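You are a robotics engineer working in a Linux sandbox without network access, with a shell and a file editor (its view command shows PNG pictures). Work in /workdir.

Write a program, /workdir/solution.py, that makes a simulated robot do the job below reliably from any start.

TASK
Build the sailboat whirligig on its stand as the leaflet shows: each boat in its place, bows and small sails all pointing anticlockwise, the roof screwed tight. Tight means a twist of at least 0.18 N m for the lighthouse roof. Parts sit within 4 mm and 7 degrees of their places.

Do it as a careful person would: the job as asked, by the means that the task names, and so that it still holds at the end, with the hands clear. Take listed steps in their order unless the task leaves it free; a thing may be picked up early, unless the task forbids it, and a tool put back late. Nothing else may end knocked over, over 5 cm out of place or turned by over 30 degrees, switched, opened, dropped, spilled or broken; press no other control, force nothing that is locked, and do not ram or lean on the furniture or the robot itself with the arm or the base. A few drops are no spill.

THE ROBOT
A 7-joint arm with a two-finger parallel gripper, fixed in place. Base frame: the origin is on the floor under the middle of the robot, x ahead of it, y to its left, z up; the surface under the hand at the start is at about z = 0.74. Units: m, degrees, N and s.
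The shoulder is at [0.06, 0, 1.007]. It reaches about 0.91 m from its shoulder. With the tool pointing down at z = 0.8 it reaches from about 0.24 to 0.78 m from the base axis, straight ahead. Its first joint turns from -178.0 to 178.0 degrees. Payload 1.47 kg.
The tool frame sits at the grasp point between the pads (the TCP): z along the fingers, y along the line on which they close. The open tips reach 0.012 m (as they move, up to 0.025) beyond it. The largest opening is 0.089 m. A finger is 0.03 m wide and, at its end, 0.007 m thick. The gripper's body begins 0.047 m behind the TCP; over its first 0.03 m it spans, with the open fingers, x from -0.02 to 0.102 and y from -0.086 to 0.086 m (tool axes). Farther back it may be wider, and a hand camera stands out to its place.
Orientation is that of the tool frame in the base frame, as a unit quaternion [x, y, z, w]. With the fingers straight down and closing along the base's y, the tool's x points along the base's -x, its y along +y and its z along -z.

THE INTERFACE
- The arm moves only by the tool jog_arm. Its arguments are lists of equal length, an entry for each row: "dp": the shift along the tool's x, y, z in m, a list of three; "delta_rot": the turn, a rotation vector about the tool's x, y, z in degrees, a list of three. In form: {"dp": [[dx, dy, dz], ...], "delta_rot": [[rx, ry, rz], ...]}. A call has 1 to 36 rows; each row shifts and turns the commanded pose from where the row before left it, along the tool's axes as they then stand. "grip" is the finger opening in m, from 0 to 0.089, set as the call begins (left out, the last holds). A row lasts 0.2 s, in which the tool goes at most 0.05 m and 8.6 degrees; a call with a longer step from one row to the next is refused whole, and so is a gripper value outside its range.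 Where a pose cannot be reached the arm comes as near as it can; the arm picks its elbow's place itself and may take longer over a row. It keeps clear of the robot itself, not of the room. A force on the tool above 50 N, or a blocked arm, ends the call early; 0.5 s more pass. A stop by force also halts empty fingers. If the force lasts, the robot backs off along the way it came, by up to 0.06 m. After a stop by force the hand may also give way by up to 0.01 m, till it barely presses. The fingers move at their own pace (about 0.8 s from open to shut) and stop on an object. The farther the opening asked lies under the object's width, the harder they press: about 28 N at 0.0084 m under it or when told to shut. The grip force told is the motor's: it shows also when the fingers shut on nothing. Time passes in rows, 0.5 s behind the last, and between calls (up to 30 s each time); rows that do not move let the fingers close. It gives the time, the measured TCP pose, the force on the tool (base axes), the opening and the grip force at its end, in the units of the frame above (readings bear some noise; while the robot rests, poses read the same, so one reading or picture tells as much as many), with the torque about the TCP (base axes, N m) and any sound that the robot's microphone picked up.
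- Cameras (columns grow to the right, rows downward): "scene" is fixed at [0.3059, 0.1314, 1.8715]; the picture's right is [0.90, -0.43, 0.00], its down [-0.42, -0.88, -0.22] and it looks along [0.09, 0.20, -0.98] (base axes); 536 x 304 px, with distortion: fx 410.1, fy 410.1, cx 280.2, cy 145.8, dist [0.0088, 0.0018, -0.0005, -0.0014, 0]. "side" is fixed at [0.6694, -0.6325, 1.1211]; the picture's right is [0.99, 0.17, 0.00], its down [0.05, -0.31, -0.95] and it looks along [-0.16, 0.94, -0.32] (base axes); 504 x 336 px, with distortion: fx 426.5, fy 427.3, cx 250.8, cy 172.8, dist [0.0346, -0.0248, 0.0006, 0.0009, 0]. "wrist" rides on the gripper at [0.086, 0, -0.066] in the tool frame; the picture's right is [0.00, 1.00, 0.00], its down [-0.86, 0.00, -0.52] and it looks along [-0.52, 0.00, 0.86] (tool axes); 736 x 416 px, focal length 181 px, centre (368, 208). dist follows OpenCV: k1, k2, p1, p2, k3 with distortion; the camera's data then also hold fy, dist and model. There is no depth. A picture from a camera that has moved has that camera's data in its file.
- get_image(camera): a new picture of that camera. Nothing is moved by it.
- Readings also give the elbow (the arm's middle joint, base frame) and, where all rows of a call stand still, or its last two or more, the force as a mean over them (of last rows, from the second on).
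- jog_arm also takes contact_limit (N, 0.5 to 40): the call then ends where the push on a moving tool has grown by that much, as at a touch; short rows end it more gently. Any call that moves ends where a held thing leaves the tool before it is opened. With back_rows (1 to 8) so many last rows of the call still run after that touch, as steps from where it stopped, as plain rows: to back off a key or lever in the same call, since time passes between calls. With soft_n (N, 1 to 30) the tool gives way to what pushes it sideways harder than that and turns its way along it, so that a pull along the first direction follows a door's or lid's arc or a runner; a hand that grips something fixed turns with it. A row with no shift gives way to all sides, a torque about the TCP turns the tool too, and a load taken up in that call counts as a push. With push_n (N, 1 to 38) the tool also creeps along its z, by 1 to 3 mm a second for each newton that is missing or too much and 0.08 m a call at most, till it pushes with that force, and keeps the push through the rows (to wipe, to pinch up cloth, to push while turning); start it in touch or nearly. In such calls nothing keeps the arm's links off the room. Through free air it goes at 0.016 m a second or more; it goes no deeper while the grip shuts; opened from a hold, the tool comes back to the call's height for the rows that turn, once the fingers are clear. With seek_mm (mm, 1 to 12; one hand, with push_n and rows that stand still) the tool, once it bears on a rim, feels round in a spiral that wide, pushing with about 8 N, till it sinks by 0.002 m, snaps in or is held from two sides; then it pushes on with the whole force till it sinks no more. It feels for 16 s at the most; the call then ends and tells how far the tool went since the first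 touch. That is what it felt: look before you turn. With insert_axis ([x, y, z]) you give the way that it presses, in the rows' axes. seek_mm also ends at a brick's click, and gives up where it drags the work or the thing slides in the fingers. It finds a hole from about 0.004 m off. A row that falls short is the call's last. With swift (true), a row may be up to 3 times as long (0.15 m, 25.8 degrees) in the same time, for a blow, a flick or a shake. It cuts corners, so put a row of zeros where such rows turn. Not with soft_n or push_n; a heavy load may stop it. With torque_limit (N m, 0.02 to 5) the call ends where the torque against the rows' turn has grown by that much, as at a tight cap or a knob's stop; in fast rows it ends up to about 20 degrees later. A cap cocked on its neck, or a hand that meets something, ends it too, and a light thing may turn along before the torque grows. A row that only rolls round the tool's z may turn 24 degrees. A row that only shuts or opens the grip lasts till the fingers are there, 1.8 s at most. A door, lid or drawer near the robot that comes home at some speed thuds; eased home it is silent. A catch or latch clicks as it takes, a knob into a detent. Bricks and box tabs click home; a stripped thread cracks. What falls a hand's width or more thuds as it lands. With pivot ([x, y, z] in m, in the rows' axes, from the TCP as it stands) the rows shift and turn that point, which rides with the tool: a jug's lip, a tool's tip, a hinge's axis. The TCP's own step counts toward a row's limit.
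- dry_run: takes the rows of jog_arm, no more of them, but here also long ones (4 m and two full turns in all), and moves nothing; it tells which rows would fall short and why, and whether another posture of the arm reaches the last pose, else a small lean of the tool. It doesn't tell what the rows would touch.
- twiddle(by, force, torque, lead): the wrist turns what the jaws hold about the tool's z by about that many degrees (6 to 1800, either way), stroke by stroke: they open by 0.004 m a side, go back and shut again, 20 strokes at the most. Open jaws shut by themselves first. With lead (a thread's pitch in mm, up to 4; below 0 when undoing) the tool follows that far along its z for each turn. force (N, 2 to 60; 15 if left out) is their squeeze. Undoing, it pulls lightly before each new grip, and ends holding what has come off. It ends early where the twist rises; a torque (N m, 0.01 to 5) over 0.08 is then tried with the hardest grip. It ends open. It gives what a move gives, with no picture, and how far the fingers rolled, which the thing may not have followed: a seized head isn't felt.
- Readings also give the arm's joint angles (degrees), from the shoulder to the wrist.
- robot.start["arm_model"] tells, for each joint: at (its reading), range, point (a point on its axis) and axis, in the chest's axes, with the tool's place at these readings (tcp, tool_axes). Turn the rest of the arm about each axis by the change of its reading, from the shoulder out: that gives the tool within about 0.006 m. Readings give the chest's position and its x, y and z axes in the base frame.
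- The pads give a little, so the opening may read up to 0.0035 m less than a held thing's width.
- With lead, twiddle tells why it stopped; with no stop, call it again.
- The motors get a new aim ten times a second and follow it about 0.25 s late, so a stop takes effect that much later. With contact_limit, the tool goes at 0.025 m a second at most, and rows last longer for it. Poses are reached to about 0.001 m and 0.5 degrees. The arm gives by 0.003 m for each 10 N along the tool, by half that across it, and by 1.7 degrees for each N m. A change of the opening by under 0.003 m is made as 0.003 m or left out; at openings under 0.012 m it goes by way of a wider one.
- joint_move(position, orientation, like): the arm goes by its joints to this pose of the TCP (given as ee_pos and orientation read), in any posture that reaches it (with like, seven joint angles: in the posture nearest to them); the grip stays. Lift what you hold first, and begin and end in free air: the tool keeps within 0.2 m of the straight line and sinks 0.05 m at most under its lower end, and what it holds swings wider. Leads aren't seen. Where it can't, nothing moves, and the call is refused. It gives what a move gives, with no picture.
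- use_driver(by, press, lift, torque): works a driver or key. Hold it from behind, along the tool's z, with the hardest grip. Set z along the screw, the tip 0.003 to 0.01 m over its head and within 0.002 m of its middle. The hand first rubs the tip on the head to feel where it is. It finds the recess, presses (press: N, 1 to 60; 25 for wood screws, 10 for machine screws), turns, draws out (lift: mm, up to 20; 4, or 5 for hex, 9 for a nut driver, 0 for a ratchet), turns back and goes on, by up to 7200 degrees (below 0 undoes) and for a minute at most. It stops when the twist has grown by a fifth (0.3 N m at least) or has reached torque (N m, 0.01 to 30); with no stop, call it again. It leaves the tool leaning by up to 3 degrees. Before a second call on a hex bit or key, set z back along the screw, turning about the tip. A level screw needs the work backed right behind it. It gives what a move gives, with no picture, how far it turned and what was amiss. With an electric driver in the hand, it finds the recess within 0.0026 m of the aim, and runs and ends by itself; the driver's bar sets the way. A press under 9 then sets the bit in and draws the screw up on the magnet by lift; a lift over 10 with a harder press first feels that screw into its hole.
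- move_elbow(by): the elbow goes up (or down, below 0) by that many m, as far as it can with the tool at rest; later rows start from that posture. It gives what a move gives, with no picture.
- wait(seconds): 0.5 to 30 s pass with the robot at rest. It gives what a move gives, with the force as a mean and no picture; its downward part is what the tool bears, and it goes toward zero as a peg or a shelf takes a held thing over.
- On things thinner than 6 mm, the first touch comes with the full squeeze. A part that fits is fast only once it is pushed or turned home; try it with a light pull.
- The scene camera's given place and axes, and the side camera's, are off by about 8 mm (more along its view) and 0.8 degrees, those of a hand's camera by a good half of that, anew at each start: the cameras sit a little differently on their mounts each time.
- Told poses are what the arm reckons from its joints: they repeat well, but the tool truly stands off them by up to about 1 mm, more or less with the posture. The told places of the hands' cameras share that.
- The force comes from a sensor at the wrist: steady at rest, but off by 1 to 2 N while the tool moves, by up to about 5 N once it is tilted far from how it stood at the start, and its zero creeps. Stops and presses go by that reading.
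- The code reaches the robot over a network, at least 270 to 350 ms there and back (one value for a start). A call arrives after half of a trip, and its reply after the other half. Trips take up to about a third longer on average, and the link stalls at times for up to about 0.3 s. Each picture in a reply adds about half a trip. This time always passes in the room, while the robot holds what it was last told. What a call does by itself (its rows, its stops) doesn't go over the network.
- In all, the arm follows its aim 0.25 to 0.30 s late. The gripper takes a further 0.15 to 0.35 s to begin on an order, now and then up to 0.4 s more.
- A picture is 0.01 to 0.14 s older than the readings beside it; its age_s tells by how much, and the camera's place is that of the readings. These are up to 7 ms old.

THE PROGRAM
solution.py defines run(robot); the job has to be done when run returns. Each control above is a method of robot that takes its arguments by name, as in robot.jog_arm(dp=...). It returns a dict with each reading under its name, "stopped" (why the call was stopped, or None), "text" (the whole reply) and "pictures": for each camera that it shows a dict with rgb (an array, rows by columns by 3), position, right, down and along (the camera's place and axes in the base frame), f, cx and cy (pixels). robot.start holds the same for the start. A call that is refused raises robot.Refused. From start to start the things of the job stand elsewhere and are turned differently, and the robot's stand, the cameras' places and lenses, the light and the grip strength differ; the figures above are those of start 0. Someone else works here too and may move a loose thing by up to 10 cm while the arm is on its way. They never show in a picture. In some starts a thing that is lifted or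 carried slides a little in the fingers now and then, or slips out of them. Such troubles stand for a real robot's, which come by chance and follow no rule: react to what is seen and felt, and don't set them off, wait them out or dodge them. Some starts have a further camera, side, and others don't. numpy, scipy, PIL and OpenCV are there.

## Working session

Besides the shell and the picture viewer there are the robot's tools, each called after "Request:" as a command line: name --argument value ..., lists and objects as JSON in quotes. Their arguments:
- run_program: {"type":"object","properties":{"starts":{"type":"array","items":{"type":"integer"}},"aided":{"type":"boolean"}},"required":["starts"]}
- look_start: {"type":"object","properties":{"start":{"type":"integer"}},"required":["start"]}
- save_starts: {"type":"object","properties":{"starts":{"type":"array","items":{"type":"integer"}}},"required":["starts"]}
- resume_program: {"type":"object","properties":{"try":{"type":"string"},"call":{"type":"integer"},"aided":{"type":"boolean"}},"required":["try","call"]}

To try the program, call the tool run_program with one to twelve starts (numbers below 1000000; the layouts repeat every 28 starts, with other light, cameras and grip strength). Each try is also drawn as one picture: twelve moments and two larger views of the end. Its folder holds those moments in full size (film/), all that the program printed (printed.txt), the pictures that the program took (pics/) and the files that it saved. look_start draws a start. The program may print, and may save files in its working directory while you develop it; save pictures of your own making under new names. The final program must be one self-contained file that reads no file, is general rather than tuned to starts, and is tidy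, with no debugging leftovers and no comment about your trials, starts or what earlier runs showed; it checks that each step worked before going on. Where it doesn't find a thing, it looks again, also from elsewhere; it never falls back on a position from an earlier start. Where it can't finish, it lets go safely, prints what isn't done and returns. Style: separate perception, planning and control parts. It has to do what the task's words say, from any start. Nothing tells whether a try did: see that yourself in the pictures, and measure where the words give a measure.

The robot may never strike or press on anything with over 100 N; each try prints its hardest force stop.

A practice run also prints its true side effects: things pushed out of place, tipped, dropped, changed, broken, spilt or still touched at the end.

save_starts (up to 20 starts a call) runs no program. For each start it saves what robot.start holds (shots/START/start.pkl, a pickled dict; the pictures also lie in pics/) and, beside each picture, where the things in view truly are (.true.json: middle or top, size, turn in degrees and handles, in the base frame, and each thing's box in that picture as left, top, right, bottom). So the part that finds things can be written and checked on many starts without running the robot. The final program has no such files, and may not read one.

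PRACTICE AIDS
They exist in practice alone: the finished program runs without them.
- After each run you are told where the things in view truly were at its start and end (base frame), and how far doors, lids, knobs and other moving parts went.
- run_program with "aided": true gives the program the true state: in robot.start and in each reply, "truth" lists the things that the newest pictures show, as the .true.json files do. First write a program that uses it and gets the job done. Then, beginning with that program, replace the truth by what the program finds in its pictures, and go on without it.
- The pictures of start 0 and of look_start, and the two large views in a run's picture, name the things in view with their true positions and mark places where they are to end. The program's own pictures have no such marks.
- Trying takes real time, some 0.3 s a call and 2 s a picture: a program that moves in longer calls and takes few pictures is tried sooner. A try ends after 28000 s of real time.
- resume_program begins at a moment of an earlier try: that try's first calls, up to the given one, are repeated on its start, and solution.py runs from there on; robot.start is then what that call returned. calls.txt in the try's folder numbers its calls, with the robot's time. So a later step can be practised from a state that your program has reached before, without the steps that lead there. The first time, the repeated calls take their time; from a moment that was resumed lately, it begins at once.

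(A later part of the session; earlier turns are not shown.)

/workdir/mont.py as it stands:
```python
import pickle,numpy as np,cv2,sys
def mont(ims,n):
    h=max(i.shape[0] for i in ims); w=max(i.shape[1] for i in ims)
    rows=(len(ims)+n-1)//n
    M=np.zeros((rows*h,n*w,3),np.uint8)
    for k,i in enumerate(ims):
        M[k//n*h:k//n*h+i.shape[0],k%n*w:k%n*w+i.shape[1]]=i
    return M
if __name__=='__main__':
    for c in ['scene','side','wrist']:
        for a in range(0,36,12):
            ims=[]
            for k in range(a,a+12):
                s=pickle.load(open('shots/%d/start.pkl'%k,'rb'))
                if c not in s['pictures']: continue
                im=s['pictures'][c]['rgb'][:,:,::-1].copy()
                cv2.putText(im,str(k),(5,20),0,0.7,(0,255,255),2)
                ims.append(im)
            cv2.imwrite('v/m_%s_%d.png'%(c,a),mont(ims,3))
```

```bash
cd /workdir && cat src/45_plan.py src/50_arm.py
```

```text
def wrist_turn(tool):
    return wrap(untilted_heading(tool) - bearing(tool[:3, 3]))


def arc(start, end):
    """Poses from start to end that swing round the shoulder and never wind the wrist up."""
    def numbers(tool):
        direction = bearing(tool[:3, 3])
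        return np.r_[direction, radius(tool[:3, 3]), tool[2, 3], wrist_turn(tool), lean_of(turn("z", -direction) @ tool)]

    first, change = numbers(start), numbers(end) - numbers(start)
    length = np.linalg.norm([np.radians(change[0]) * 0.6, change[1], change[2]])
    count = int(max(length / 0.04, (abs(change[3]) + np.degrees(np.linalg.norm(change[4:]))) / 12)) + 1
    return [polar(*row[:3]) @ twist(np.r_[row[4:], 0, 0, 0]) @ turn("z", row[3]) @ FINGERS_DOWN
            for row in first + np.linspace(0, 1, count + 1)[1:, None] * change]


def box_distance(boxes, pose, points, far=0.04):
    """The distance from boxes (given in the frame pose) to the nearest of the points, far at most."""
    local = apply(inverse(pose), points)
    local = local[((local > boxes[:, 0].min(0) - far) & (local < boxes[:, 1].max(0) + far)).all(1)]
    outside = np.maximum(np.maximum(boxes[:, None, 0] - local, local - boxes[:, None, 1]), 0)
    return np.sqrt(np.einsum("ijk,ijk->ij", outside, outside).min(initial=far ** 2))


def lowest_point(boxes, pose):
    return pose[2, 3] + (boxes * pose[2, :3]).min(1).sum(1).min()


def hand_on(frame, width, tilt):
    """The tool's pose for a grip, leaning by tilt; the tips' low corner then takes the grip's place."""
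    half_finger, angle = 15 * MM, np.radians(tilt)
    ahead = 0.85 * half_finger * np.cos(angle) * np.clip(tilt / 30, -1, 1)
    return (frame @ shift(ahead, 0, half_finger * abs(np.sin(angle))) @ turn("y", -tilt)
            @ FINGERS_DOWN @ shift(z=-fingertip(width)))


def grip_frame(grip, pose):
    """For a part at a pose: a frame in it with y along the grip, z upward and its origin where the tips go."""
    up = pose[2, :3]
    ahead = unit(np.cross(grip.axis, up))
    room = apply(pose, grip.point)[2] - TABLE_Z - 0.7 * MM - (grip.width / 2 + 14 * MM) * abs(up @ grip.axis)
    axes = np.column_stack([ahead, grip.axis, np.cross(ahead, grip.axis)])
    return make_pose(axes, grip.point) @ shift(z=-min(grip.depth, room))


def lean_cost(degrees):
    return abs(degrees) / 30 + (degrees / 35) ** 2


def release_pose(kind, hold, width):
    """How a held part is let go over the origin: as near to upright as the hand allows, or a sail flat."""
    axis = unit(np.cross(UP, hold[:3, 2]) + 1e-6 * hold[:3, 1])
    for lean in np.radians((0, 90) if kind is SAIL else range(0, 180, 5)):
        pose = twist(np.r_[lean * axis, 0, 0, 0])
        pose = shift(*-apply(pose, kind.shape.middle)[:2], -kind.shape.bottom(pose)) @ pose
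        fall = max(0.7 * MM - lowest_point(hand_boxes(width + 10 * MM), pose @ hold), 0)
        if tilt_of(pose @ hold) > 124 and fall < 0.02:
            break
    return shift(z=fall) @ pose


@dataclass
class Grasp:
    """How a part is taken up: by which grip, the tool's pose, and the opening on the way in."""
    cost: float = np.inf
    grip: Grip = None
    tool: np.ndarray = None
    opening: float = 0.0


def cheaper(first, second):
    return second if second.cost < first.cost else first


class Planner:
    """Chooses grasps, places and routes that the arm can reach and that touch nothing."""

    HOVER = 0.06
    WIDEST = 0.088
    WRIST_LIMIT = 160
    TILTS = (0, 10, -10, 20, -20, 28, -28, 35, -35, 42, 48, 55)

    def __init__(self, kinematics, scene):
        self.kinematics, self.scene = kinematics, scene

    def obstacles(self, *ignored):
        standing = [body for body in self.scene.without(*ignored) if not body.held]
        return np.vstack([self.scene.clutter] + [body.skin for body in standing])

    def clearance(self, tool, opening, points, held=None):
        """The room round the hand, the forearm and what is held; -1 if the pose can't be had."""
        boxes = hand_boxes(opening)
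        room = box_distance(boxes, tool, points)
        if held:
            room = min(room, held.shape.distance(tool @ held.pose, points))
        if room < MM or lowest_point(boxes, tool) < TABLE_Z + 0.5 * MM:
            return -1.0
        angles = self.kinematics.solve(tool)
        if angles is None:
            return -1.0
        forearm = self.kinematics.forearm(angles)
        return min(room, cdist(points[points[:, 2] > forearm[:, 2].min() - 0.1], forearm).min(initial=1.0) - 0.06)

    def access(self, tool, opening, points, rises):
        """What it costs to bring the hand straight down to a pose; infinite if it can't be done."""
        room = np.inf
        for rise in rises:
            room = min(room, self.clearance(shift(z=rise) @ tool, opening, points))
            if room < 1.5 * MM:
                return np.inf
        wound_up = abs(self.kinematics.solve(shift(z=rises[0]) @ tool)[6]) > self.WRIST_LIMIT
        return np.inf if wound_up else max(0.0, 8 - room / MM) / 2 + abs(wrist_turn(tool)) / 150

    def cheapest(self, tools, cost_of):
        """The tool pose of least cost, trying those first that turn the wrist least."""
        best = np.inf, None
        for tool in sorted(tools, key=lambda tool: abs(wrist_turn(tool))):
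            if abs(wrist_turn(tool)) / 150 >= best[0]:
                break
            best = min(best, (cost_of(tool), tool), key=itemgetter(0))
        return best

    def holds(self, body, grips):
        """The ways to hold a part as it lies, cheapest first: cost, grip and the tool in the part's frame."""
        found = []
        for grip, tilt in product(grips, self.TILTS):
            if abs(body.pose[2, :3] @ grip.axis) < 0.4:
                for yaw in (0, 180) if len(lookalikes(body)) < 3 else (0,):
                    hold = hand_on(grip_frame(grip, body.pose) @ turn("z", yaw), grip.width, tilt)
                    if box_distance(hand_boxes(grip.width + 10 * MM), hold, body.shape.skin) > 1.5 * MM:
                        cost = grip.cost + lean_cost(tilt) + lean_cost(180 - tilt_of(hold)) + 0.3 * (tilt < 0)
                        found.append((cost, grip, hold))
        return sorted(found, key=itemgetter(0))

    def grasp(self, body, grip, hold):
        """The best way in to a part with a given hold, with the jaws as wide as there is room for."""
        best, points = Grasp(), self.obstacles()
        for spare, least_cost in ((18 * MM, 0), (10 * MM, 1.5), (5 * MM, 2.7)):
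            opening = min(grip.width + spare, self.WIDEST)
            if least_cost < best.cost:
                cost, tool = self.cheapest([pose @ hold for pose in lookalikes(body)],
                                           lambda tool: self.access(tool, opening, points, (0, self.HOVER, 0.03)))
                best = cheaper(best, Grasp(cost, grip, tool, opening))
        return best

    def best_grasp(self, body, grips, further_cost=lambda grip, hold: 0.0, slant=180):
        """The best grasp of a part that leans by slant at most, counting what it costs afterwards; or None."""
        best = Grasp()
        for cost, grip, hold in self.holds(body, grips):
            if cost < best.cost:
                cost += further_cost(grip, hold) if 179 - tilt_of(hold) < slant else np.inf
            if cost < best.cost:
                grasp = self.grasp(body, grip, hold)
                grasp.cost += cost
                best = cheaper(best, grasp)
        return best if best.grip else None

    def placing(self, poses, depth, hold, width, points):
        """The best of the tool poses that bring a held part down to one of the poses."""
        rises = max(depth - 0.04, 0), max(depth + 0.025, self.HOVER)
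        return self.cheapest([pose @ hold for pose in poses],
                             lambda tool: self.access(tool, width + 10 * MM, points, rises))

    def way_out(self, body):
        """The shift away from the stand after which a part can be lifted straight up; mostly nil."""
        points, outward = self.obstacles(body), unit((body.middle - self.scene.the(STAND).middle) * (1, 1, 0))
        for step in np.arange(0, 0.2, 0.02)[:, None] * outward:
            poses = [shift(*step + rise * UP) @ body.pose for rise in (0.025, 0.045, self.HOVER)]
            if min(body.shape.distance(pose, points) for pose in poses) > MM:
                return step
        return np.zeros(3)

    def fitting(self, body, joint):
        """The best grasp for lifting a part straight up and fitting it at a joint, or None."""
        if self.way_out(body).any():
            return None
        points, seats = self.obstacles(body), self.scene.seats(joint)
        return self.best_grasp(body, [grip for grip in body.kind.grips if not grip.makeshift],
                               lambda grip, hold: self.placing(seats, joint.depth, hold, grip.width, points)[0],
                               body.kind.slant)

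    def parking(self, body):
        """The best grasp for bringing a part to where it is easier to take up, or None.

        A sail goes to the rack, or else is laid down head toward the robot; other parts end nearer to upright.
        """
        def further_cost(grip, hold):
            tilt = tilt_of(release_pose(body.kind, hold, grip.width))
            better = hold[2, 0] < 0 if body.kind is SAIL else tilt < tilt_of(body.pose) - 50
            return tilt / 5 + (0 if better or tilt < 30 else 20)

        racking = (self.fitting(body, joint) for joint in self.free_slots() if body.kind is SAIL)
        return next(filter(None, racking), None) or self.best_grasp(body, body.kind.grips, further_cost)

    def dragging(self, body):
        """For a part that no grasp gets at: where the shut tips press on it and where they drag it to; or None."""
        points, skin = self.obstacles(body), body.skin

        def gain(step):
            rooms = [body.shape.distance(shift(*share * step) @ body.pose, points, 0.1) for share in (0.2, 0.5, 1)]
            goal = body.middle + step
            return np.dot(rooms, (5, 2, 1)) - abs(radius(goal) - 0.5) + 3 * min(inland(self.scene.ground, goal) - 0.04, 0)

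        steps = sorted((0.08 * turn("z", yaw)[:3, 0] for yaw in range(0, 360, 30)), key=gain, reverse=True)
        spots = np.random.default_rng(0).choice(skin, 12)
        tops = [max(skin[near], key=itemgetter(2)) for near in cdist(spots[:, :2], skin[:, :2]) < 0.015]
        tops.sort(key=lambda top: np.linalg.norm(top - skin.mean(0)))
        for step, tilt, top, yaw in product(steps[:4], (0, 20, 35, 48), tops, (0, 45, -45, 90, -90, 135, -135, 180)):
            tool = hand_on(upright(*top, bearing(top) + yaw), 0.0, tilt)
            if all(self.clearance(shift(*share * step + rise * UP) @ tool, 0.0, points) > 5 * MM
                   for rise, share in product((0, 0.03, self.HOVER), (0, 0.5, 1))):
                return tool, step
        return None

    def squaring(self, body):
        """The best grasp for squaring a part on its seat, or None."""
        return self.best_grasp(body, [grip for grip in body.kind.grips if grip.axis[2] == 0])

    def free_spot(self, width, near):
        """The tool's pose for putting the held part on bare table, in easy reach and clear of the whirligig."""
        body, points, stand = self.scene.held, self.obstacles(), self.scene.the(STAND)
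        hold, corners = inverse(body.pose), body.shape.boxes.reshape(-1, 3)
        rest = release_pose(body.kind, hold, width)
        spots = [polar(direction, distance, TABLE_Z)
                 for direction, distance in product(range(-70, 110, 5), np.arange(0.36, 0.65, 0.04))]
        yaws = range(0, 360, 15)
        if (body.kind in HULLS and tilt_of(rest) < 20) or (body.kind is not SAIL and tilt_of(rest) > 45):
            # Laid crosswise, it can be taken either way round afterwards.
            yaws = [yaw for yaw in yaws if 45 <= (yaw + untilted_heading(rest @ hold)) % 180 <= 135]
        for (room, choices), spot in product(((0.03, 4), (0.01, 1)), sorted(spots, key=lambda spot: gap(spot, near))):
            poses = [pose for pose in (spot @ turn("z", yaw) @ rest for yaw in yaws)
                     if gap(spot, stand.pose) > 0.21 + body.shape.extent / 2
                     and min(inland(self.scene.ground, point) for point in apply(pose, corners)) > room
                     and body.shape.distance(pose, points) > room]
            tool = self.placing(poses, 0.035, hold, width, points)[1] if len(poses) >= choices else None
            if tool is not None and (body.kind is not SAIL
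                                     or self.best_grasp(Body(SAIL, tool @ body.pose), SAIL_GRIPS[:3], slant=SAIL.slant)):
                return tool
        return None

    def free_slots(self):
        """The joints of the rack that hold no sail, the nearest to the robot first."""
        free = [joint for joint in RACK_JOINTS if not self.scene.at(joint)]
        return sorted(free, key=lambda joint: radius(self.scene.seat(joint)[:3, 3]))

    def free_slot(self, width):
        """A joint of the rack to which the held sail can be brought, or None."""
        hold, points = inverse(self.scene.held.pose), self.obstacles()
        return next((joint for joint in self.free_slots() if 179 - tilt_of(hold) < SAIL.slant
                     and self.placing(self.scene.seats(joint), joint.depth, hold, width, points)[0] < np.inf), None)

    def cross_heading(self):
        """The heading for the teal arm that keeps the pegs in reach and the boats clear of other things."""
        stand = self.scene.the(STAND)
        skins = [body.skin for body in self.scene.without(stand) if body.kind not in (BRASS_DISC, TEAL_ARM)]
        boat = np.vstack([np.linspace((0, 0, 0), (140, 0, 0), 15), np.linspace((122, -45, 0), (122, 67, 0), 12)]) * MM

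        def cost(yaw):
            boats = [apply(upright(*stand.pose[:3, 3], yaw + quarter), boat) for quarter in range(0, 360, 90)]
            reach = np.array([radius(points[-5]) for points in boats])
            total = (np.maximum(np.maximum(reach - 0.67, 0.31 - reach), 0) ** 2).sum() / 0.03 ** 2
            for skin in skins:
                away = cdist(np.vstack(boats)[:, :2], skin[:, :2]).min()
                total += max(0, 1 - away / 0.06) * (10 if skin[:, 2].max() > TABLE_Z + 0.06 else 1)
            return total

        return min(bearing(stand.pose[:3, 3]) + np.arange(-45, 45, 5), key=cost)

    def in_the_way(self):
        """The parts that lie where they couldn't be taken up once the cross is on."""
        stand, blocked = self.scene.the(STAND), []
        poses = {body: body.pose for body in self.scene.bodies}
        for yaw in (-4, 4):
            stand.pose = poses[stand] @ turn("z", yaw)
            for joint in ROD_JOINTS + HULL_JOINTS:
                if body := self.scene.the(joint.kind):
                    near = gap(body.pose, stand.pose) < 0.2 + body.shape.extent
                    if near and joint not in ROD_JOINTS[:2] and body not in blocked and not self.fitting(body, joint):
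                        blocked.append(body)
                    body.pose = self.scene.seat(joint)
            for body, pose in poses.items():
                body.pose = pose
        return blocked

    def next_sail(self, joints):
        """The joint and the sail to bring together next: the hardest pair of the easiest pairing."""
        sails, no_way = self.scene.spare_sails(), 100
        grasps = [[self.fitting(sail, joint) for joint in joints] for sail in sails]
        costs = np.array([[grasp.cost if grasp else no_way for grasp in row] for row in grasps])
        row, column = max(zip(*linear_sum_assignment(costs)), key=lambda pair: costs[pair] % no_way)
        return joints[column], sails[row]

    def viewpoint(self, tool, opening, aside, back=0.03):
        """A free pose near the given one, set aside and back so that the camera sees past the fingers."""
        points = self.obstacles()
        for rise, share in product((0.025, 0.055, 0.09, 0.13, 0.18, 0.24), (1, 0)):
            poses = [self.within_reach(shift(z=rise) @ tool @ shift(-share * back, side)) for side in (aside, -aside)]
            rooms = [self.clearance(pose, opening, points, self.scene.held) for pose in poses]
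            if max(rooms) > 8 * MM:
                break
        return poses[np.argmax(rooms)]

    def clear_height(self, tool, opening, room):
        """How far above a pose the hand first has so much room round it."""
        boxes, points = hand_boxes(opening), self.obstacles()
        return next((rise for rise in np.arange(0, 0.2, MM)
                     if box_distance(boxes, shift(z=rise) @ tool, points) > room), 0.2)

    def within_reach(self, tool):
        """The pose itself, or the nearest one at that height that the arm reaches."""
        wrist = apply(tool, (0, 0, -0.2))
        inward = unit((SHOULDER - wrist) * (1, 1, 0)) * np.sign(radius(wrist) - 0.42)
        for step in np.arange(0, 0.6, 0.01):
            if self.kinematics.solve(shift(*step * inward) @ tool) is not None:
                return shift(*step * inward) @ tool
        return tool

    def climb(self, tool, height):
        """Poses that lead up to a height, as straight as the arm's reach allows."""
        count = int(np.ceil(max(height - tool[2, 3], 0) / 0.03))
        return [self.within_reach(shift(z=rise) @ tool) for rise in np.linspace(0, height - tool[2, 3], count + 1)[1:]]

    def route(self, start, end, opening):
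        """Poses that lead from start to end: up, round and down, no higher than is needed; or None."""
        points, held = self.obstacles(), self.scene.held

        def room(poses):
            return min((self.clearance(tool, opening, points, held) for tool in poses), default=1.0)

        best, wanted = (-np.inf, None), min(0.025, abs(room([start])) - MM, room([end]) - MM)
        for height in np.arange(max(start[2, 3], end[2, 3]), 1.2, 0.025):
            up, down = [start] + self.climb(start, height), self.climb(end, height)[::-1] + [end]
            over = [self.within_reach(tool) for tool in arc(up[-1], down[0])[:-1]]
            spare = min(room(over[1:-1]) - 0.025, room(up[1:] + over[:1] + over[-1:] + down) - wanted)
            best = max(best, (spare, up[1:] + up[-1:] + over + down[:1] + down), key=itemgetter(0))
            if spare >= 0:
                break
        return best[1] if best[0] > -0.5 and wanted > 0 else None


# ======================================================================================
# Control
# ======================================================================================

def hexagonal_grid(spacing, size):
    """Points (x, y) round the origin."""
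    return [spacing * np.array([i + j / 2, j * np.sqrt(3) / 2]) for i, j in product(range(-size, size + 1), repeat=2)]


class Arm:
    """Moves the hand and reads its senses. Each move starts from the pose last read."""

    MAX_ROWS = 36

    def __init__(self, robot):
        self.robot, self.camera = robot, HandCamera()
        self._read(robot.start)
        self.opening_asked = self.opening

    def _read(self, reply):
        self.tool = make_pose(Rotation.from_quat(reply["orientation"]).as_matrix(), reply["ee_pos"])
        self.opening, self.angles = reply["gripper_width"], np.array(reply["joint angles"])

    def _order(self, control, **arguments):
        """Calls one of the robot's controls; gives the reason if it is stopped."""
        try:
            reply = control(**arguments)
        except self.robot.Refused as refusal:
            raise Trouble(f"the robot refused a move ({refusal})") from refusal
        self._read(reply)
        return reply.get("stopped")

    def look(self):
        view = View(self.robot.get_image(camera="wrist")["pictures"]["wrist"], self.camera, self.opening)
        self.tool = view.tool
        return view

    def _jog(self, poses, step=0.04, pause=1, **options):
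        """Goes through the poses in straight lines; gives the reason if it is stopped on the way."""
        rows = []
        for start, end in zip([self.tool] + poses, poses):
            offset, rotation = end[:3, 3] - start[:3, 3], rotation_between(start, end)
            count = int(max(np.linalg.norm(offset) / step, np.linalg.norm(rotation) / 8)) + 1
            for done in np.arange(count) / count:
                axes = start[:3, :3] @ Rotation.from_rotvec(done * rotation, degrees=True).as_matrix()
                rows.append(np.r_[offset @ axes, rotation] / count)
        rows = np.array(rows + [np.zeros(6)] * pause)
        for chunk in np.array_split(rows, -(-len(rows) // self.MAX_ROWS)):
            stopped = self._order(self.robot.jog_arm, dp=chunk[:, :3].tolist(), delta_rot=chunk[:, 3:].tolist(),
                                  **options)
            if stopped:
                return stopped
        return None

    def move(self, poses, step=0.04):
        """Goes through the poses in free air."""
        stopped = self._jog(poses, step)
        if stopped or (poses and has_moved(self.tool, poses[-1], 0.012, 4)):
            raise Trouble(stopped or "the hand didn't get to where it was sent")

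    def rise(self, height):
        self.move([shift(z=height) @ self.tool], step=0.02)

    def feel(self, pose, force=4, step=0.01):
        """Goes to a pose slowly; tells whether it touched something first."""
        stopped = self._jog([pose], step, contact_limit=force)
        if "as was asked" in (stopped or ""):
            return True
        if stopped or has_moved(self.tool, pose):
            raise Trouble(stopped or "the hand didn't get to where it was sent")
        return False

    def lower(self, height):
        """Goes straight down to a height, the last of the way very gently, unless it touches first."""
        goal = shift(z=height - self.tool[2, 3]) @ self.tool
        if not self.feel(shift(z=0.013) @ goal):
            self.feel(goal, 3, 2 * MM)

    def drag(self, pose, step):
        """Goes down to a pose till the tips press lightly on something, and then sideways by a step."""
        self.lower(pose[2, 3] - 2 * MM)
        pressing = shift(z=-MM) @ self.tool
        self.move([pressing, shift(*step) @ pressing], step=8 * MM)

    def rest(self):
        self._order(self.robot.wait, seconds=1)

    @property
    def jaws_empty(self):
        return self.opening < self.opening_asked + 2 * MM

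    def set_jaws(self, opening):
        self.opening_asked = opening
        self._jog([], pause=2, grip=opening)

    def set_posture(self, tool, angles):
        """Goes to a pose by the joints; tells whether it got there."""
        try:
            return not self._order(self.robot.joint_move, position=tool[:3, 3].tolist(), like=angles.tolist(),
                                   orientation=Rotation.from_matrix(tool[:3, :3]).as_quat().tolist())
        except Trouble:
            return False

    @property
    def contorted(self):
        return abs(self.angles[2]) > 75 or abs(self.angles[4]) > 120

    def raise_elbow(self):
        """Brings the elbow back up if it has wandered to the side."""
        if abs(self.angles[2]) > 30 and self.angles[1] > 12:
            self._order(self.robot.move_elbow, by=0.2)

    def work_down(self, height):
        """Lowers a held part to a height. Where it catches, it taps round the place where it got deepest."""
        start, place, deepest, ledge = self.tool, np.zeros(2), np.zeros(2), np.inf
        untried, taps = [], 0
        while self.feel(shift(*place, height - 1.5 * MM - start[2, 3]) @ start, 3, 2 * MM):
            level, taps = self.tool[2, 3], taps + 1
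            if level < ledge - 2.5 * MM:
                untried, taps = [step + place for step in hexagonal_grid(0.8 * MM, 6) if step.any()], 0
            if level < ledge - 0.6 * MM:
                deepest, ledge = place, level
            if level < height + 2 * MM or taps > 24:
                return
            place = untried.pop(np.argmin(np.linalg.norm(np.array(untried) - deepest, axis=1)))
            self.move([shift(z=2 * MM) @ self.tool, shift(*place, level + 2 * MM - start[2, 3]) @ start])

    def screw(self, torque):
        """Turns what is between the jaws by one turn at most and unwinds the wrist; tells whether it got tight."""
        wrist = self.angles[6]
        stopped = self._order(self.robot.twiddle, by=360, force=25, torque=torque, lead=1.25)
        self.move([self.tool @ turn("z", share * (wrist - self.angles[6])) for share in (0.5, 1.0)])
        return "torque asked" in (stopped or "")
```

```bash
cd /workdir && cat src/60_job.py; cat rec.py; cat exp/e12.py
```

```text
# ======================================================================================
# The job
# ======================================================================================

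def survey_pose(direction, distance, height=1.08, tilt=25):
    return polar(direction, distance, height) @ turn("y", -tilt) @ FINGERS_DOWN


CLEAR_HEIGHT = 1.13
REST_POSES = [survey_pose(direction, 0.42, CLEAR_HEIGHT, 0) for direction in range(-50, 100, 20)]
SURVEY_ROUNDS = [
    [survey_pose(direction, 0.42) for direction in (-50, -15, 20, 55, 90)]
    + [survey_pose(direction, 0.68) for direction in (85, 59, 33, 7, -19, -45)],
    [survey_pose(direction, 0.55, 1.06, 10) for direction in range(-60, 110, 20)]
    + [survey_pose(direction, 0.74, 1.06, 35) for direction in range(98, -70, -26)],
]


class Builder:
    """Carries out the leaflet's steps, and checks each by eye or by feel."""

    TRIES = 4
    TIGHT = 0.3     # N m, with room to spare over what the task asks

    def __init__(self, robot):
        self.arm, self.scene = Arm(robot), Scene()
        self.kinematics = Kinematics(robot.start)
        self.planner = Planner(self.kinematics, self.scene)
        self.width = 0.0
        self.calibrated = self.roof_tight = False

    # ---- Getting about

    def travel(self, goal):
        """Goes to a pose. Turns that could flip the wrist are made by the joints, high up."""
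        leaning = min(tilt_of(self.arm.tool), tilt_of(goal)) < 140
        if self.arm.contorted or (leaning and has_moved(self.arm.tool, goal, 0.2, 20)):
            self.take_up_posture(self.planner.within_reach(shift(z=CLEAR_HEIGHT - goal[2, 3]) @ goal))
        route = self.planner.route(self.arm.tool, goal, self.arm.opening)
        if not route:
            raise Trouble("there is no clear way for the hand")
        self.arm.move(route)
        self.arm.raise_elbow()

    def back_off(self, height):
        self.arm.move(self.planner.climb(self.arm.tool, self.arm.tool[2, 3] + height), step=0.02)

    def take_up_posture(self, *poses):
        """Lifts the hand above everything and goes by the joints to one of the poses, or else to a rest pose."""
        with suppress(Trouble):
            self.back_off(CLEAR_HEIGHT - self.arm.tool[2, 3])
        for pose in [*poses, *sorted(REST_POSES, key=lambda pose: gap(pose, self.arm.tool))]:
            angles = self.kinematics.solve(pose)
            if angles is not None and self.arm.set_posture(pose, angles):
                return

    def retreat(self):
        """Takes the hand up and away from the work: by a planned way if there is one, else straight up."""
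        with suppress(Trouble):
            self.back_off(Planner.HOVER)
            self.travel(min(REST_POSES, key=lambda pose: gap(pose, self.arm.tool)))
        self.take_up_posture()

    # ---- Looking

    def look_from(self, pose):
        self.travel(self.planner.within_reach(pose))
        return self.arm.look()

    def look_round(self, point, height, yaws=(-135, -45, 45, 135)):
        """Views of a point from all sides."""
        above = upright(*point[:2], height, bearing(point))
        poses = [above @ turn("z", yaw) @ FINGERS_DOWN for yaw in yaws]
        return [self.look_from(self.planner.viewpoint(pose, self.arm.opening, 0.0, -0.03)) for pose in poses]

    def survey(self, find_parts):
        """Looks the table over until find_parts has found all that was missing; gives the views."""
        self.arm.set_jaws(Planner.WIDEST)
        views = []
        for poses in SURVEY_ROUNDS:
            views += [self.look_from(pose) for pose in poses]
            self.arm.camera.grey = table_grey(views)
            find_parts(views)
            if not self.scene.missing():
                break
        return views

    def get_bearings(self):
        """Finds the parts and the table, and how the camera sits from close looks at the stand."""
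        self.scene.bodies.clear()
        views = self.survey(self.scene.take_stock)
        stand = self.part(STAND)
        for yaws in ((-135, -45, 45, 135), (150, 60, -30, -120)):
            if self.scene.calibrate(self.look_round(stand.middle, 0.945, yaws), views):
                break
        self.scene.map_table(views)
        self.calibrated = True

    def study(self, kind, points):
        """Looks at points from all sides till a part is plain to see; gives the likeliest part, or None."""
        merit, best = 0.5, None
        for point in points:
            found = self.scene.make_out(kind, point, self.look_round(point, point[2] + 0.11))
            merit, best = max((merit, best), found, key=itemgetter(0))
            if merit > 0.62:
                break
        if best:
            self.scene.add(best)
        return best

    def examine(self, body):
        """Finds out anew how a part lies; gives it."""
        self.scene.forget(body)
        if not (found := self.study(body.kind, [body.middle])):
            raise Trouble(f"the {body.kind.name} isn't where it was")
        return found

    def track_down(self, views):
        """Checks on all that was known, and follows up where missing parts may have got to."""
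        self.scene.review(views)
        for kind in self.scene.missing():
            if kind.grips:
                self.study(kind, self.scene.leads(kind, views))

    def part(self, kind):
        if not self.scene.the(kind):
            raise Trouble(f"the {kind.name} is nowhere to be seen")
        return self.scene.the(kind)

    # ---- Handling a part

    def reach_for(self, body, grasp):
        """Brings the open jaws round a part; tells False, with the hand above, if it has been moved."""
        before, hold = body.pose, inverse(body.pose) @ grasp.tool
        self.arm.set_jaws(grasp.opening)
        if not (self.scene.sight(body, [self.look_from(shift(z=Planner.HOVER) @ grasp.tool)]) or body.tumbled):
            self.scene.forget(body)
            raise Trouble(f"the {body.kind.name} isn't where it was")
        if has_moved(before, body.pose):
            return False
        before = body.pose
        self.arm.move([shift(z=Planner.HOVER) @ before @ hold])
        if self.arm.feel(before @ hold):
            self.scene.forget(body)
            raise Trouble(f"the hand touched something on its way to the {body.kind.name}")
        if (self.scene.sight(body, [self.arm.look()]) or body.tumbled) and not has_moved(before, body.pose, 4 * MM):
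            return True
        self.arm.rise(Planner.HOVER)
        return False

    def shut_on(self, grip):
        self.width = grip.width
        self.arm.set_jaws(max(grip.width - grip.give - 12 * MM, 0.0))

    def take(self, body, choose_grasp):
        """Picks a part up with the grasp that choose_grasp gives; tells False if it gives none."""
        for _ in range(self.TRIES):
            grasp, before = choose_grasp(), body.pose
            if not grasp:
                return False
            if self.reach_for(body, grasp):
                break
        else:
            self.scene.forget(body)
            raise Trouble(f"the {body.kind.name} is seen at another place each time")
        way_out, in_doubt = self.planner.way_out(body), grasp.grip.makeshift or body.tumbled
        self.shut_on(grasp.grip)
        given = np.clip(self.width - self.arm.opening, 0, grasp.grip.give)
        self.width -= given
        seen = self.scene.seize(body, self.arm.look(), inverse(before @ shift(*grasp.grip.axis * -given / 2)) @ grasp.tool)
        if self.arm.jaws_empty or not -4 * MM < self.arm.opening - self.width < 8 * MM or not (seen or in_doubt):
            self.arm.set_jaws(grasp.opening)
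            self.scene.forget(body, self.arm.tool)
            raise Trouble(f"the jaws didn't shut well on the {body.kind.name}")
        self.width = max(self.width, self.arm.opening)
        if way_out.any():
            self.arm.rise(5 * MM)
            self.arm.feel(shift(*way_out) @ self.arm.tool)
        self.back_off(Planner.HOVER)
        return True

    def open_jaws(self):
        """Opens the jaws a little and lifts the hand off the part; a finger beneath it is drawn out first."""
        self.arm.set_jaws(self.width + 10 * MM)
        if abs(self.arm.tool[2, 1]) > 0.3:
            self.arm.move([self.arm.tool @ shift(z=-0.03)], step=0.01)
        self.back_off(self.planner.clear_height(self.arm.tool, self.arm.opening, 0.02))

    def let_go(self, pose, joint=None):
        """Lets the held part come to rest at a pose."""
        body = self.scene.held
        body.pose, body.held, body.joint = pose, False, joint
        self.open_jaws()

    def set_down(self):
        """Puts the held part on the nearest free spot of the table, or else right below the hand."""
        body, spot = self.scene.held, self.planner.free_spot(self.width, self.arm.tool)
        if spot is not None:
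            self.travel(shift(z=Planner.HOVER) @ spot)
        bottom = body.shape.bottom(self.arm.tool @ body.pose)
        tips = lowest_point(hand_boxes(self.width + 10 * MM), self.arm.tool)
        down = shift(z=TABLE_Z - bottom) @ self.arm.tool
        self.arm.lower(down[2, 3] + max(bottom - tips, -5 * MM))
        pose = down @ body.pose
        self.let_go(upright(*pose[:2, 3], TABLE_Z, heading(pose)) if tilt_of(pose) < 5 else pose)

    def put_away(self):
        """Puts the held part where it is easy to take up again."""
        slot = self.planner.free_slot(self.width) if self.scene.held.kind is SAIL else None
        if slot:
            self.insert(slot)
        else:
            self.set_down()

    def relocate(self, body):
        """Moves a part to where it is easy to take up; gives it as it lies then."""
        if self.take(body, lambda: self.planner.parking(body)):
            self.put_away()
            return self.examine(body) if body.tumbled else body
        self.drag(body)
        return self.examine(body)

    def drag(self, body):
        """Draws a part out into the open with the fingertips."""
        if not (plan := self.planner.dragging(body)):
            self.scene.forget(body)
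            raise Trouble(f"the {body.kind.name} can't be got at where it lies")
        tool, step = plan
        self.arm.set_jaws(0.0)
        self.travel(shift(z=Planner.HOVER) @ tool)
        self.arm.drag(tool, step)
        body.pose = shift(*step) @ body.pose
        self.back_off(Planner.HOVER)

    def fetch(self, body, joint):
        """Takes a part up so that it can be fitted, by way of a better place if need be."""
        if body.tumbled:
            body = self.examine(body)
        for _ in range(self.TRIES + 1):
            if self.take(body, lambda: self.planner.fitting(body, joint)):
                return
            body = self.relocate(body)
        raise Trouble(f"the {body.kind.name} can't be brought to its place")

    def line_up(self, joint):
        """Looks at the held part and its seat from close by; gives the pose that the part is to take."""
        body = self.scene.held
        for _ in range(self.TRIES):
            before, held = self.scene.seat(joint), body.pose
            tool = self.planner.placing(self.scene.seats(joint), joint.depth, inverse(held),
                                        self.width, self.planner.obstacles())[1]
            if tool is None:
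                raise Trouble(f"the {body.kind.name} can't be fitted the way it is held")
            view = self.look_from(self.planner.viewpoint(shift(z=joint.depth) @ tool, self.arm.opening, 0.035))
            seat = self.scene.sight_seat(joint, [view])
            if seat is None:
                raise Trouble(f"the {joint.base.name} isn't where it was")
            if not self.scene.sight_held(view):
                raise Trouble(f"the {body.kind.name} isn't seen between the fingers")
            if not has_moved(before, self.scene.seat(joint)) and not has_moved(held, body.pose):
                return seat @ inverse(before) @ tool @ held
        raise Trouble(f"the {joint.base.name} is seen at another place each time")

    def insert(self, joint):
        """Brings the held part down onto its seat, or as near as the hand can go, and lets go."""
        body, seat = self.scene.held, self.line_up(joint)
        seated = seat @ inverse(body.pose)
        mouth = shift(z=joint.depth) @ seated
        self.arm.move([shift(z=0.02) @ mouth, shift(z=0.02) @ mouth, shift(z=6 * MM) @ mouth], step=0.02)
        self.arm.work_down(seated[2, 3] + self.planner.clear_height(seated, self.width + 10 * MM, MM))
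        if self.arm.tool[2, 3] > mouth[2, 3] - min(joint.depth / 2, 7 * MM):
            raise Trouble(f"the {body.kind.name} didn't go onto the {joint.base.name}")
        self.let_go(self.scene.seat(joint) if joint.base is STAND else seat, joint)

    def height_on_seat(self, body):
        """Looks at a fitted part, from all sides if need be; gives how far it stands above its seat."""
        def measure(views):
            self.scene.sight(self.scene.foundation(body), views)
            return self.scene.sight_mounted(body, views)

        height = None
        if gap(self.arm.tool, body.pose) < 0.06:
            height = measure([self.look_from(self.planner.viewpoint(self.arm.tool, self.arm.opening, 0.06))])
        if height is None:
            height = measure(self.look_round(body.middle, body.middle[2] + 0.11))
        if height is None:
            self.scene.forget(body)
            raise Trouble(f"the {body.kind.name} isn't seen on its seat")
        return height

    def square(self, body, height):
        """Shuts the jaws on a part that stands proud of its seat, which squares it, and works it down."""
        seat = body.pose
        body.pose = shift(z=height) @ seat
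        grasp = self.planner.squaring(body)
        body.pose = seat
        if grasp:
            self.arm.set_jaws(grasp.opening)
            self.travel(shift(z=Planner.HOVER) @ grasp.tool)
            if not self.arm.feel(grasp.tool):
                self.shut_on(grasp.grip)
                self.arm.work_down(grasp.tool[2, 3] - min(height, 15 * MM))
            self.open_jaws()

    # ---- The steps

    def make_room(self):
        """Settles how the cross is to stand, and moves parts away that it would cover."""
        stand = self.part(STAND)
        stand.pose = upright(*stand.pose[:3, 3], self.planner.cross_heading())
        for body in self.planner.in_the_way():
            self.relocate(body)

    def mount(self, joint, part=None):
        """Fits a part at a joint unless it is there already, and sees that it has gone home."""
        if not self.scene.at(joint):
            self.fetch(part or self.part(joint.kind), joint)
            self.insert(joint)
        body = self.scene.at(joint)
        for _ in range(self.TRIES):
            height = 0.0 if body.checked else self.height_on_seat(body)
            if height < Scene.HOME:
                body.checked = True
                return
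            self.square(body, height)
        raise Trouble(f"the {body.kind.name} hasn't gone all the way down")

    def screw_roof(self):
        roof, grip = self.part(ROOF), ROOF.grips[0]
        above = upright(*roof.pose[:3, 3], bearing(roof.pose[:3, 3]))
        tool = above @ hand_on(grip_frame(grip, above), grip.width, 0)
        self.arm.set_jaws(grip.width + 12 * MM)
        self.travel(shift(z=0.04) @ tool)
        self.arm.feel(tool)
        for _ in range(8):
            tight = self.arm.screw(self.TIGHT)
            self.arm.move([shift(z=max(self.arm.tool[2, 3] - tool[2, 3], -4 * MM)) @ tool])
            if tight:
                break
        self.arm.rise(0.05)
        if not tight or self.height_on_seat(roof) > -2.5 * MM:
            raise Trouble("the roof isn't screwed down")
        roof.pose, self.roof_tight = shift(z=-5 * MM) @ roof.pose, True

    def mount_sails(self):
        for joint in filter(self.scene.at, SAIL_JOINTS):
            self.mount(joint)
        while joints := [joint for joint in SAIL_JOINTS if not self.scene.at(joint)]:
            if not self.scene.spare_sails():
                raise Trouble("a sail is nowhere to be seen")
            self.mount(*self.planner.next_sail(joints))

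    def assemble(self):
        """Carries out all steps that are still open, in the leaflet's order, and looks the result over."""
        for joint in ROD_JOINTS:
            if joint.kind is TEAL_ARM and not self.scene.at(joint):
                self.make_room()
            self.mount(joint)
        if not self.roof_tight:
            self.screw_roof()
        for joint in HULL_JOINTS:
            self.mount(joint)
        self.mount_sails()
        self.scene.review(self.look_round(self.part(STAND).middle, 1.0))
        if self.open_steps():
            raise Trouble("a part is no longer seen in its place")

    def open_steps(self):
        steps = [f"{joint.kind.name} on the {joint.base.name}" for joint in LEAFLET_JOINTS
                 if not (self.scene.at(joint) and self.scene.at(joint).checked)]
        return steps + ["screwing the roof tight"] * (not self.roof_tight)

    def withdraw(self):
        """Puts down whatever the hand holds and takes it up and away from the work."""
        for put_down in (self.put_away, self.set_down, None):
            self.arm.rest()
            if self.scene.held and self.arm.jaws_empty:
                self.scene.forget(self.scene.held, self.arm.tool)
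            self.retreat()
            if not (self.scene.held and put_down):
                return
            with suppress(Trouble):
                put_down()

    def build(self):
        """Builds the whirligig. After trouble it looks the table over anew and goes on from there."""
        failures = Counter()
        while max(failures.values(), default=0) <= self.TRIES:
            try:
                if failures:
                    self.withdraw()
                else:
                    self.take_up_posture()
                if self.calibrated:
                    self.survey(self.track_down)
                else:
                    self.get_bearings()
                self.assemble()
                break
            except Trouble as trouble:
                print(f"Trouble: {trouble}.")
                failures[len(self.open_steps())] += 1
        with suppress(Trouble):
            self.withdraw()


def run(robot):
    builder = Builder(robot)
    builder.build()
    for step in builder.open_steps():
        print(f"Not done: {step}.")


# ---- development recorder
import pickle as _pk, time as _time, traceback as _tb
np.set_printoptions(suppress=True, precision=3, linewidth=200)
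_JOINTS = [None] + RACK_JOINTS + LEAFLET_JOINTS; _OUT = open('trace.txt', 'w'); _TRUE = {}
_LOG = []; _B = []; _N = [0, 0.0]; _LAST = {}
def _snap():
    s = _B[0].scene
    return dict(bodies=[(b.kind.name, b.pose.copy(), b.held, _JOINTS.index(b.joint)) for b in s.bodies], error=_B[0].arm.camera.error.copy(), grey=_B[0].arm.camera.grey.copy(), table=s.table, ground=s.ground, clutter=s.clutter, seen=s.held_as_seen)
def _say(*a): _print('%4d %6.1f' % tuple(_N), *a, file=_OUT, flush=True)
import builtins; _print = builtins.print
def _tell(*a): _say(*a); _print('%4d' % _N[0], *a)
def _truth(T):
    for t in T or ():
        c = np.array(t['centre']); n = t['name']
        if 'sail' in n: continue
        if n in _TRUE and np.linalg.norm(c - _TRUE[n][0]) > 0.004 and not any(n.split()[0] == k.split()[0] and n.split()[-1] == k.split()[-1] for k in _TRUE[n][2] | _HANDLED): _tell('MOVED', n, _TRUE[n][0], c, _TRUE[n][1], t['yaw'], t['tilt'])
        _TRUE[n] = c, t['yaw'], set()
    h = _B[0].scene.held
    if h:
        p = apply(_B[0].arm.tool @ h.pose, h.shape.middle); near = min(T or [], key=lambda t: np.linalg.norm(t['centre'] - p), default=None)
        if near and np.linalg.norm(near['centre'] - p) < 0.05: _say('   true held', near['name'], ((near['centre'] - p) @ _B[0].arm.tool[:3, :3] / MM).round(1), near['tilt'])
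_HANDLED = set()
class _Robot:
    def __init__(s, r): s._r = r; s.start = r.start; s.Refused = r.Refused
    def __getattr__(s, n):
        def call(**kw):
            if _B[0].scene.held: _HANDLED.add(_B[0].scene.held.kind.name)
            rep = getattr(s._r, n)(**kw); _N[0] += 1; _N[1] = rep.get('time_s', _N[1])
            if n == 'get_image':
                _truth(rep.get('truth'))
                _LOG.append(dict(call=_N[0], opening=_B[0].arm.opening, stack=[f.name for f in _tb.extract_stack() if f.name[0] != '_' and f.name not in ('call', 'look', 'wrapped', 'run', '<module>')][-4:], truth=rep.get('truth'), pic={k: v for k, v in rep['pictures'][kw['camera']].items() if k != 'rgb'}, **_snap()))
            else:
                _LAST.update(rep)
                st = rep.get('stopped')
                if st and 'as much as was asked' not in st and n != 'twiddle': _tell('STOP', n, st)
                if n != 'jog_arm' or (st and 'as much as was asked' not in st): _say('  .', n, st, np.round(rep['joint angles']).astype(int), rep['gripper_width'], rep['ee_pos'])
                extra = [l for l in rep['text'].split('\n') if l.split(':')[0] not in ('time_s', 'ee_pos', 'orientation', 'force', 'ft_torque', 'gripper_width', 'grasp_force', 'joint angles', 'elbow', 'chest position', 'chest axes', 'fingers rolled', 'strokes') and not l.startswith(('stopped', 'mean force', 'joints allow', 'stops so far', 'hardest press'))]
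                if extra and n != 'move_elbow': _say('  !', extra)
            return rep
        return call
def _trace(cls, name, after):
    f = getattr(cls, name)
    def wrapped(self, *a, **k):
        before = {b: b.pose for b in _B[0].scene.bodies}
        r = f(self, *a, **k); after(self, a, r, before); return r
    setattr(cls, name, wrapped)
def _d(p, q): return '%s %s' % (((q - p)[:3, 3] / MM).round(1), np.degrees(Rotation.from_matrix(q[:3, :3] @ p[:3, :3].T).as_rotvec()).round(1))
_trace(Scene, 'sight', lambda s, a, r, B: len(a[1]) == 1 and _say(' sight', a[0].kind.name, r, _d(B[a[0]], a[0].pose), '%.2f %.2f' % (support(a[0], a[1], s.bodies), colour_match(a[0], a[1], s.bodies))))
def _close(s, a, r, B):
    _say(' closely', a[0].kind.name, None if r is None else _d(a[0].pose, r) + ' %.2f' % support(Body(a[0].kind, r), a[1], s.without(a[0])))
_trace(Scene, 'sight_closely', _close)
_trace(Scene, 'sight_mounted', lambda s, a, r, B: _say(' mounted', a[0].kind.name, r if r is None else round(r / MM, 1), 'yaw %.1f' % heading(s.the(STAND).pose)))
_trace(Scene, 'seize', lambda s, a, r, B: _say(' seize', a[0].kind.name, r, 'off', _d(inverse(a[2]), inverse(a[1].tool) @ B[a[0]]), 'bias', _d(a[0].pose, s.held_as_seen), 'w', _B[0].arm.opening, 'tilt %.0f' % (180 - tilt_of(a[1].tool)), np.round(_B[0].arm.angles).astype(int)))
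def _held(s, a, r, B):
    m, p = s.pose_in_hand([s.held_as_seen], a[0], IN_HAND); (_tell if has_moved(B[s.held], s.held.pose, 1.5 * MM, 1.5) else _say)(' held', r, _d(B[s.held], s.held.pose), 'free', _d(s.held_as_seen, p), '%.2f' % m, np.round(_B[0].arm.angles).astype(int))
_trace(Scene, 'sight_held', _held)
_trace(Planner, 'in_the_way', lambda s, a, r, B: _say('in the way', [k.kind.name for k in r], 'yaw', heading(s.scene.the(STAND).pose)))
_trace(Builder, 'get_bearings', lambda s, a, r, B: _say('cal', np.degrees(s.arm.camera.error[:3]), s.arm.camera.error[3:] / MM, [k.name for k in s.scene.missing()]))
_trace(Builder, 'set_down', lambda s, a, r, B: _say('set down'))
def _made(s, a, r, B):
    m, r = r
    T = [t for e in _LOG[-4:] for t in e['truth'] or () if all(w in t['name'].split() for w in a[0].name.split())]
    t = min(T[::-1], key=lambda t: round(np.linalg.norm(t['centre'] - (r.middle if r else a[1])), 2), default=None)
    _say('made out', a[0].name, 'lead', a[1], '%.2f' % m, r and ('joint' if r.joint else '', r.middle, round(tilt_of(r.pose))), 'true', t and (t['centre'], t['tilt']))
_trace(Scene, 'make_out', _made)
_trace(Planner, 'dragging', lambda s, a, r, B: _tell('drag', a[0].kind.name, a[0].middle, round(tilt_of(a[0].pose)), r and (r[0][:3, 3], round(180 - tilt_of(r[0])), r[1])))
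_trace(Arm, 'drag', lambda s, a, r, B: _say('dragged F', _LAST['force'], s.tool[:3, 3]))
_fe = Arm.feel; _TAPS = []
def _feel(self, *a, **k):
    r = _fe(self, *a, **k); _TAPS.append(self.tool[2, 3]); return r
Arm.feel = _feel
_wd = Arm.work_down
def _work_down(self, height):
    _TAPS.clear(); _wd(self, height); _say(' down taps', len(_TAPS), ((np.array(_TAPS) - height) / MM).round(1), 'F', _LAST['force'])
Arm.work_down = _work_down
def print(*a, **k): _print(*a, **k) if k else _tell(*a)
_lg = Builder.let_go
def _let_go(self, pose, joint=None):
    _say(' let go', _d(pose, self.arm.tool @ self.scene.held.pose) if self.scene.held.kind.symmetry == 360 else (((self.arm.tool @ self.scene.held.pose) - pose)[:3, 3] / MM).round(1), 'F', _LAST['force']); _lg(self, pose, joint)
Builder.let_go = _let_go
_init = Builder.__init__
def _init2(self, robot): _B.append(self); _init(self, robot)
Builder.__init__ = _init2
_run = run
def run(robot):
    t0 = _time.time()
    try: _run(_Robot(robot))
    except Exception: _say(_tb.format_exc()); _print(_tb.format_exc()[-120:])
    _LOG.append(dict(call=_N[0], **_snap())); _pk.dump(_LOG, open('log.pkl', 'wb')); _say('END cpu %.0f real %.0f' % (_time.process_time(), _time.time() - t0))

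_tk = Builder.take; _DROPS = Counter(); _RNG = []; _PLAN = {}
def _take(self, body, choose):
    if not _RNG: _RNG.append(np.random.default_rng(int(self.scene.the(STAND).pose[0, 3] * 1e5)))
    rng = _RNG[0]; from_rack = body.joint in RACK_JOINTS
    r = _tk(self, body, choose)
    if r and body.kind is SAIL and from_rack and sum(_DROPS.values()) < 4 and len([b for b in self.scene.spare_sails() if not b.joint]) == 1 and _DROPS[len(self.open_steps())] < 2 and len(self.open_steps()) in (1, 2):
        _DROPS[len(self.open_steps())] += 1
        self.arm.rise(rng.uniform(-0.025, 0.08))
        self.arm._jog([shift(*rng.normal(0, 0.008, 2), 0.02) @ self.arm.tool], step=0.02, pause=3, grip=0.02); self.arm.opening_asked = self.arm.opening
        raise Trouble('INJECTED %s at %s' % (body.kind.name, self.arm.tool[:3, 3].round(2)))
    return r
Builder.take = _take
Builder.TRIES = 5
```

```bash
cd /workdir && grep -n "true held sail" runs/025_start30/trace.txt | head -20 | cut -c1-150; grep -v "hardest press\|move_elbow\|mounted\|sight stand\|joint_move None\|wait None\|sight rack" runs/025_start30/trace.txt | awk '$1>=425 && $1<=470' | cut -c1-190; cat lg.py dv.py pk.py
```

```text
 427 1240.0 made out sail lead [0.37  0.348 0.743] 0.85 ('', array([0.37 , 0.348, 0.743]), 90) true ([0.371, 0.348, 0.742], 90)
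 432 1279.1  sight sail True [ 0.3 -0.3  0. ] [0. 0. 0.] 0.90 0.88
 435 1284.5  sight sail True [-0.3  0.1  0. ] [-0.  -0.   0.1] 0.87 0.89
 437 1287.0  seize sail False off [-0.2  9.1 -0.4] [0.1 0.3 0.1] bias [-0.5 -0.7  3.3] [ 0.1 -2.   0. ] w 0.0072 tilt 42 [ 58  12   8 146 -93  37 146]
 442 1301.3    true held wooden sail [6.3 9.4 4.6] 8
 442 1301.3  closely rack [-0.  0.  0.] [ 0.  0. -0.] 0.91
 442 1301.3  held False [-0.3 -0.2  0. ] [0. 0. 0.] free [-0.6  0.  -0.6] [ 0.2  0.2 -0. ] 0.17 [ 24  38   2  74  10 116  14]
 442 1301.3 Trouble: the sail isn't seen between the fingers.
 453 1324.7    true held wooden sail [6.4 7.3 4.3] 7
 453 1324.7  closely rack [ 0.2 -0.4  0. ] [ 0.   0.  -0.2] 0.94
 453 1324.7  held False [-2.2  0.5  4.5] [ 0.  -3.5  0. ] free [ 0.   0.2 -0.2] [-0.7  0.4 -0. ] 0.19 [ 25  38   0  74  10 116  13]
 465 1352.7  let go [0.2 0.  5. ] [-0.5  0.3  0. ] F [-0.2, -0.2, 1.2]
 467 1355.9 set down
from dv import *
import json,sys,os
from PIL import Image
ALL={k.name:k for k in Scene.SEARCH_ORDER+[SAIL]}
LJ=[None]+RACK_JOINTS+LEAFLET_JOINTS
def rundir(r): return sorted(glob.glob('/workdir/runs/%s*'%r))[-1] if not os.path.isdir('/workdir/runs/'+r) else '/workdir/runs/'+r
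class Run:
    def __init__(s,r):
        s.d=rundir(r);s.L=pickle.load(open(s.d+'/log.pkl','rb'));s.k=int(s.d.split('start')[1].split('_')[0]);s.E={e['call']:e for e in s.L if 'pic' in e}
    def scene(s,e):
        S=Scene();S.table=e['table'];S.ground=e.get('ground',e['table']);S.clutter=e['clutter'];S.held_as_seen=e['seen']
        for n,p,h,m in e['bodies']:
            S.bodies.append(Body(ALL[n],p,h,LJ[m]))
        return S
    def after(s,c): return s.scene(next(e for e in s.L if e['call']>c or 'pic' not in e))
    def before(s,c): return s.scene(s.E[c])
    def cam(s,e=None):
        e=e or s.L[-1];c=HandCamera();c.error=e['error'].copy();c.correction=twist(c.error);c.grey=e['grey'];return c
    def view(s,c,cam=None):
        e=s.E[c];p=dict(e['pic']);p['rgb']=np.array(Image.open(sorted(glob.glob(s.d+'/pics/*_wrist.png'),key=lambda f:int(f.split('/')[-1].split('_')[0]))[1+list(s.E).index(c)]).convert('RGB'));v=View(p,cam or s.cam(),e['opening']);v.rgb=p['rgb'];return v
    def ls(s):
        for c,e in s.E.items(): print(c,'/'.join(e['stack']),[n for n,p,h,m in e['bodies'] if h])
import glob,pickle,cv2,numpy as np
for f in sorted(glob.glob('/workdir/src/*.py')): exec(compile(open(f).read(),f,'exec'))
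from mont import mont
def load(run): return pickle.load(open(glob.glob('/workdir/runs/%s*/log.pkl'%run)[0],'rb'))
def mkviews(L,cam): 
    V=[]
    for p in L:
        v=View(p,cam,p['reading']['gripper_width']);v.rgb=p['rgb'];v.tag=p['tag'];V.append(v)
    return V
def overlay(v,bodies,others=(),z=4,size=None,pad=12):
    E=[v.edges_of(b,list(bodies)+list(others)) for b in bodies];px=np.vstack([e[1] for e in E])
    if len(px)==0: return np.zeros((50,50,3),np.uint8)
    lo=np.maximum(px.min(0)-pad,0).astype(int);hi=np.minimum(px.max(0)+pad,v.size).astype(int)
    if size: z=size/max(hi-lo)
    im=cv2.resize(np.ascontiguousarray(v.rgb[lo[1]:hi[1],lo[0]:hi[0],::-1]),None,fx=z,fy=z,interpolation=cv2.INTER_CUBIC)
    for p in px: cv2.circle(im,tuple(np.round(((p-lo+0.5)*z-0.5)*4).astype(int)),4,(255,0,255),-1,cv2.LINE_AA,2)
    return im
def label(im,t): 
    im=np.ascontiguousarray(im);cv2.putText(im,t,(3,14),0,0.5,(0,0,0),3);cv2.putText(im,t,(3,14),0,0.5,(0,255,255),1);return im
np.set_printoptions(suppress=True,precision=4,linewidth=200)
def rectify(v,T,x0,x1,y0,y1,res=0.15,grid=10):
    X,Y=np.meshgrid(np.arange(x0,x1,res),np.arange(y1,y0,-res));P=apply(T,np.stack([X,Y,0*X],-1)*MM)
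    px=v.project(P).astype(np.float32);im=cv2.remap(np.ascontiguousarray(v.rgb[:,:,::-1]),px[...,0],px[...,1],cv2.INTER_CUBIC)
    for x in range(int(np.ceil(x0/grid))*grid,int(x1),grid):
        for y in range(int(np.ceil(y0/grid))*grid,int(y1),grid): cv2.drawMarker(im,(int(round((x-x0)/res)),int(round((y1-y)/res))),(0,0,255) if x and y else (255,0,0),0,7,1)
    return im
from lg import *
import pickle,time
def planner(R,c):
    st=pickle.load(open('/workdir/shots/%d/start.pkl'%(R.k%28),'rb'))
    S=R.after(c);return S,Planner(Kinematics(st),S)
def top(S,extra=(),centre=None,half=0.3,px=600):
    im=np.full((px,px,3),90,np.uint8);f=lambda P:((np.array([centre[1]+half,centre[0]+half])-P[:,[1,0]])*px/2/half).astype(np.int32)
    cv2.polylines(im,[f(S.table)],True,(0,0,0))
    for p in f(S.clutter): cv2.circle(im,tuple(p.tolist()),1,(0,0,0))
    for b in sorted(S.bodies,key=lambda b:b.middle[2]):
        for c in b.shape.corners: cv2.polylines(im,[cv2.convexHull(f(apply(b.pose,c)))],True,(0,255,255) if b.kind is SAIL and not b.joint else (255,255,255))
    for tool,w in extra:
        for lo,hi in hand_boxes(w): cv2.polylines(im,[cv2.convexHull(f(apply(tool,list(product(*zip(lo,hi))))))],True,(0,0,255))
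    return im
if __name__=='__main__':
  ims=[]
  for r,c in (('024_start13',569),('024_start13',680),('024_start16',818),('024_start16',884)):
    R=Run(r);S,P=planner(R,c)
    for b in S.bodies:
        if b.kind is SAIL and not b.joint:
            t=time.time();g=P.parking(b);print(r,c,b.middle,round(tilt_of(b.pose)),'n holds',len(P.holds(b,SAIL.grips)),g and (round(g.cost,1),g.grip.width,round(180-tilt_of(g.tool))),'%.1fs'%(time.time()-t),'roll',b.pose[2,0])
            ims.append(top(S,[(g.tool,g.opening)] if g else [],b.middle,0.25,450))
  cv2.imwrite('v/a.png',mont(ims,3))
```

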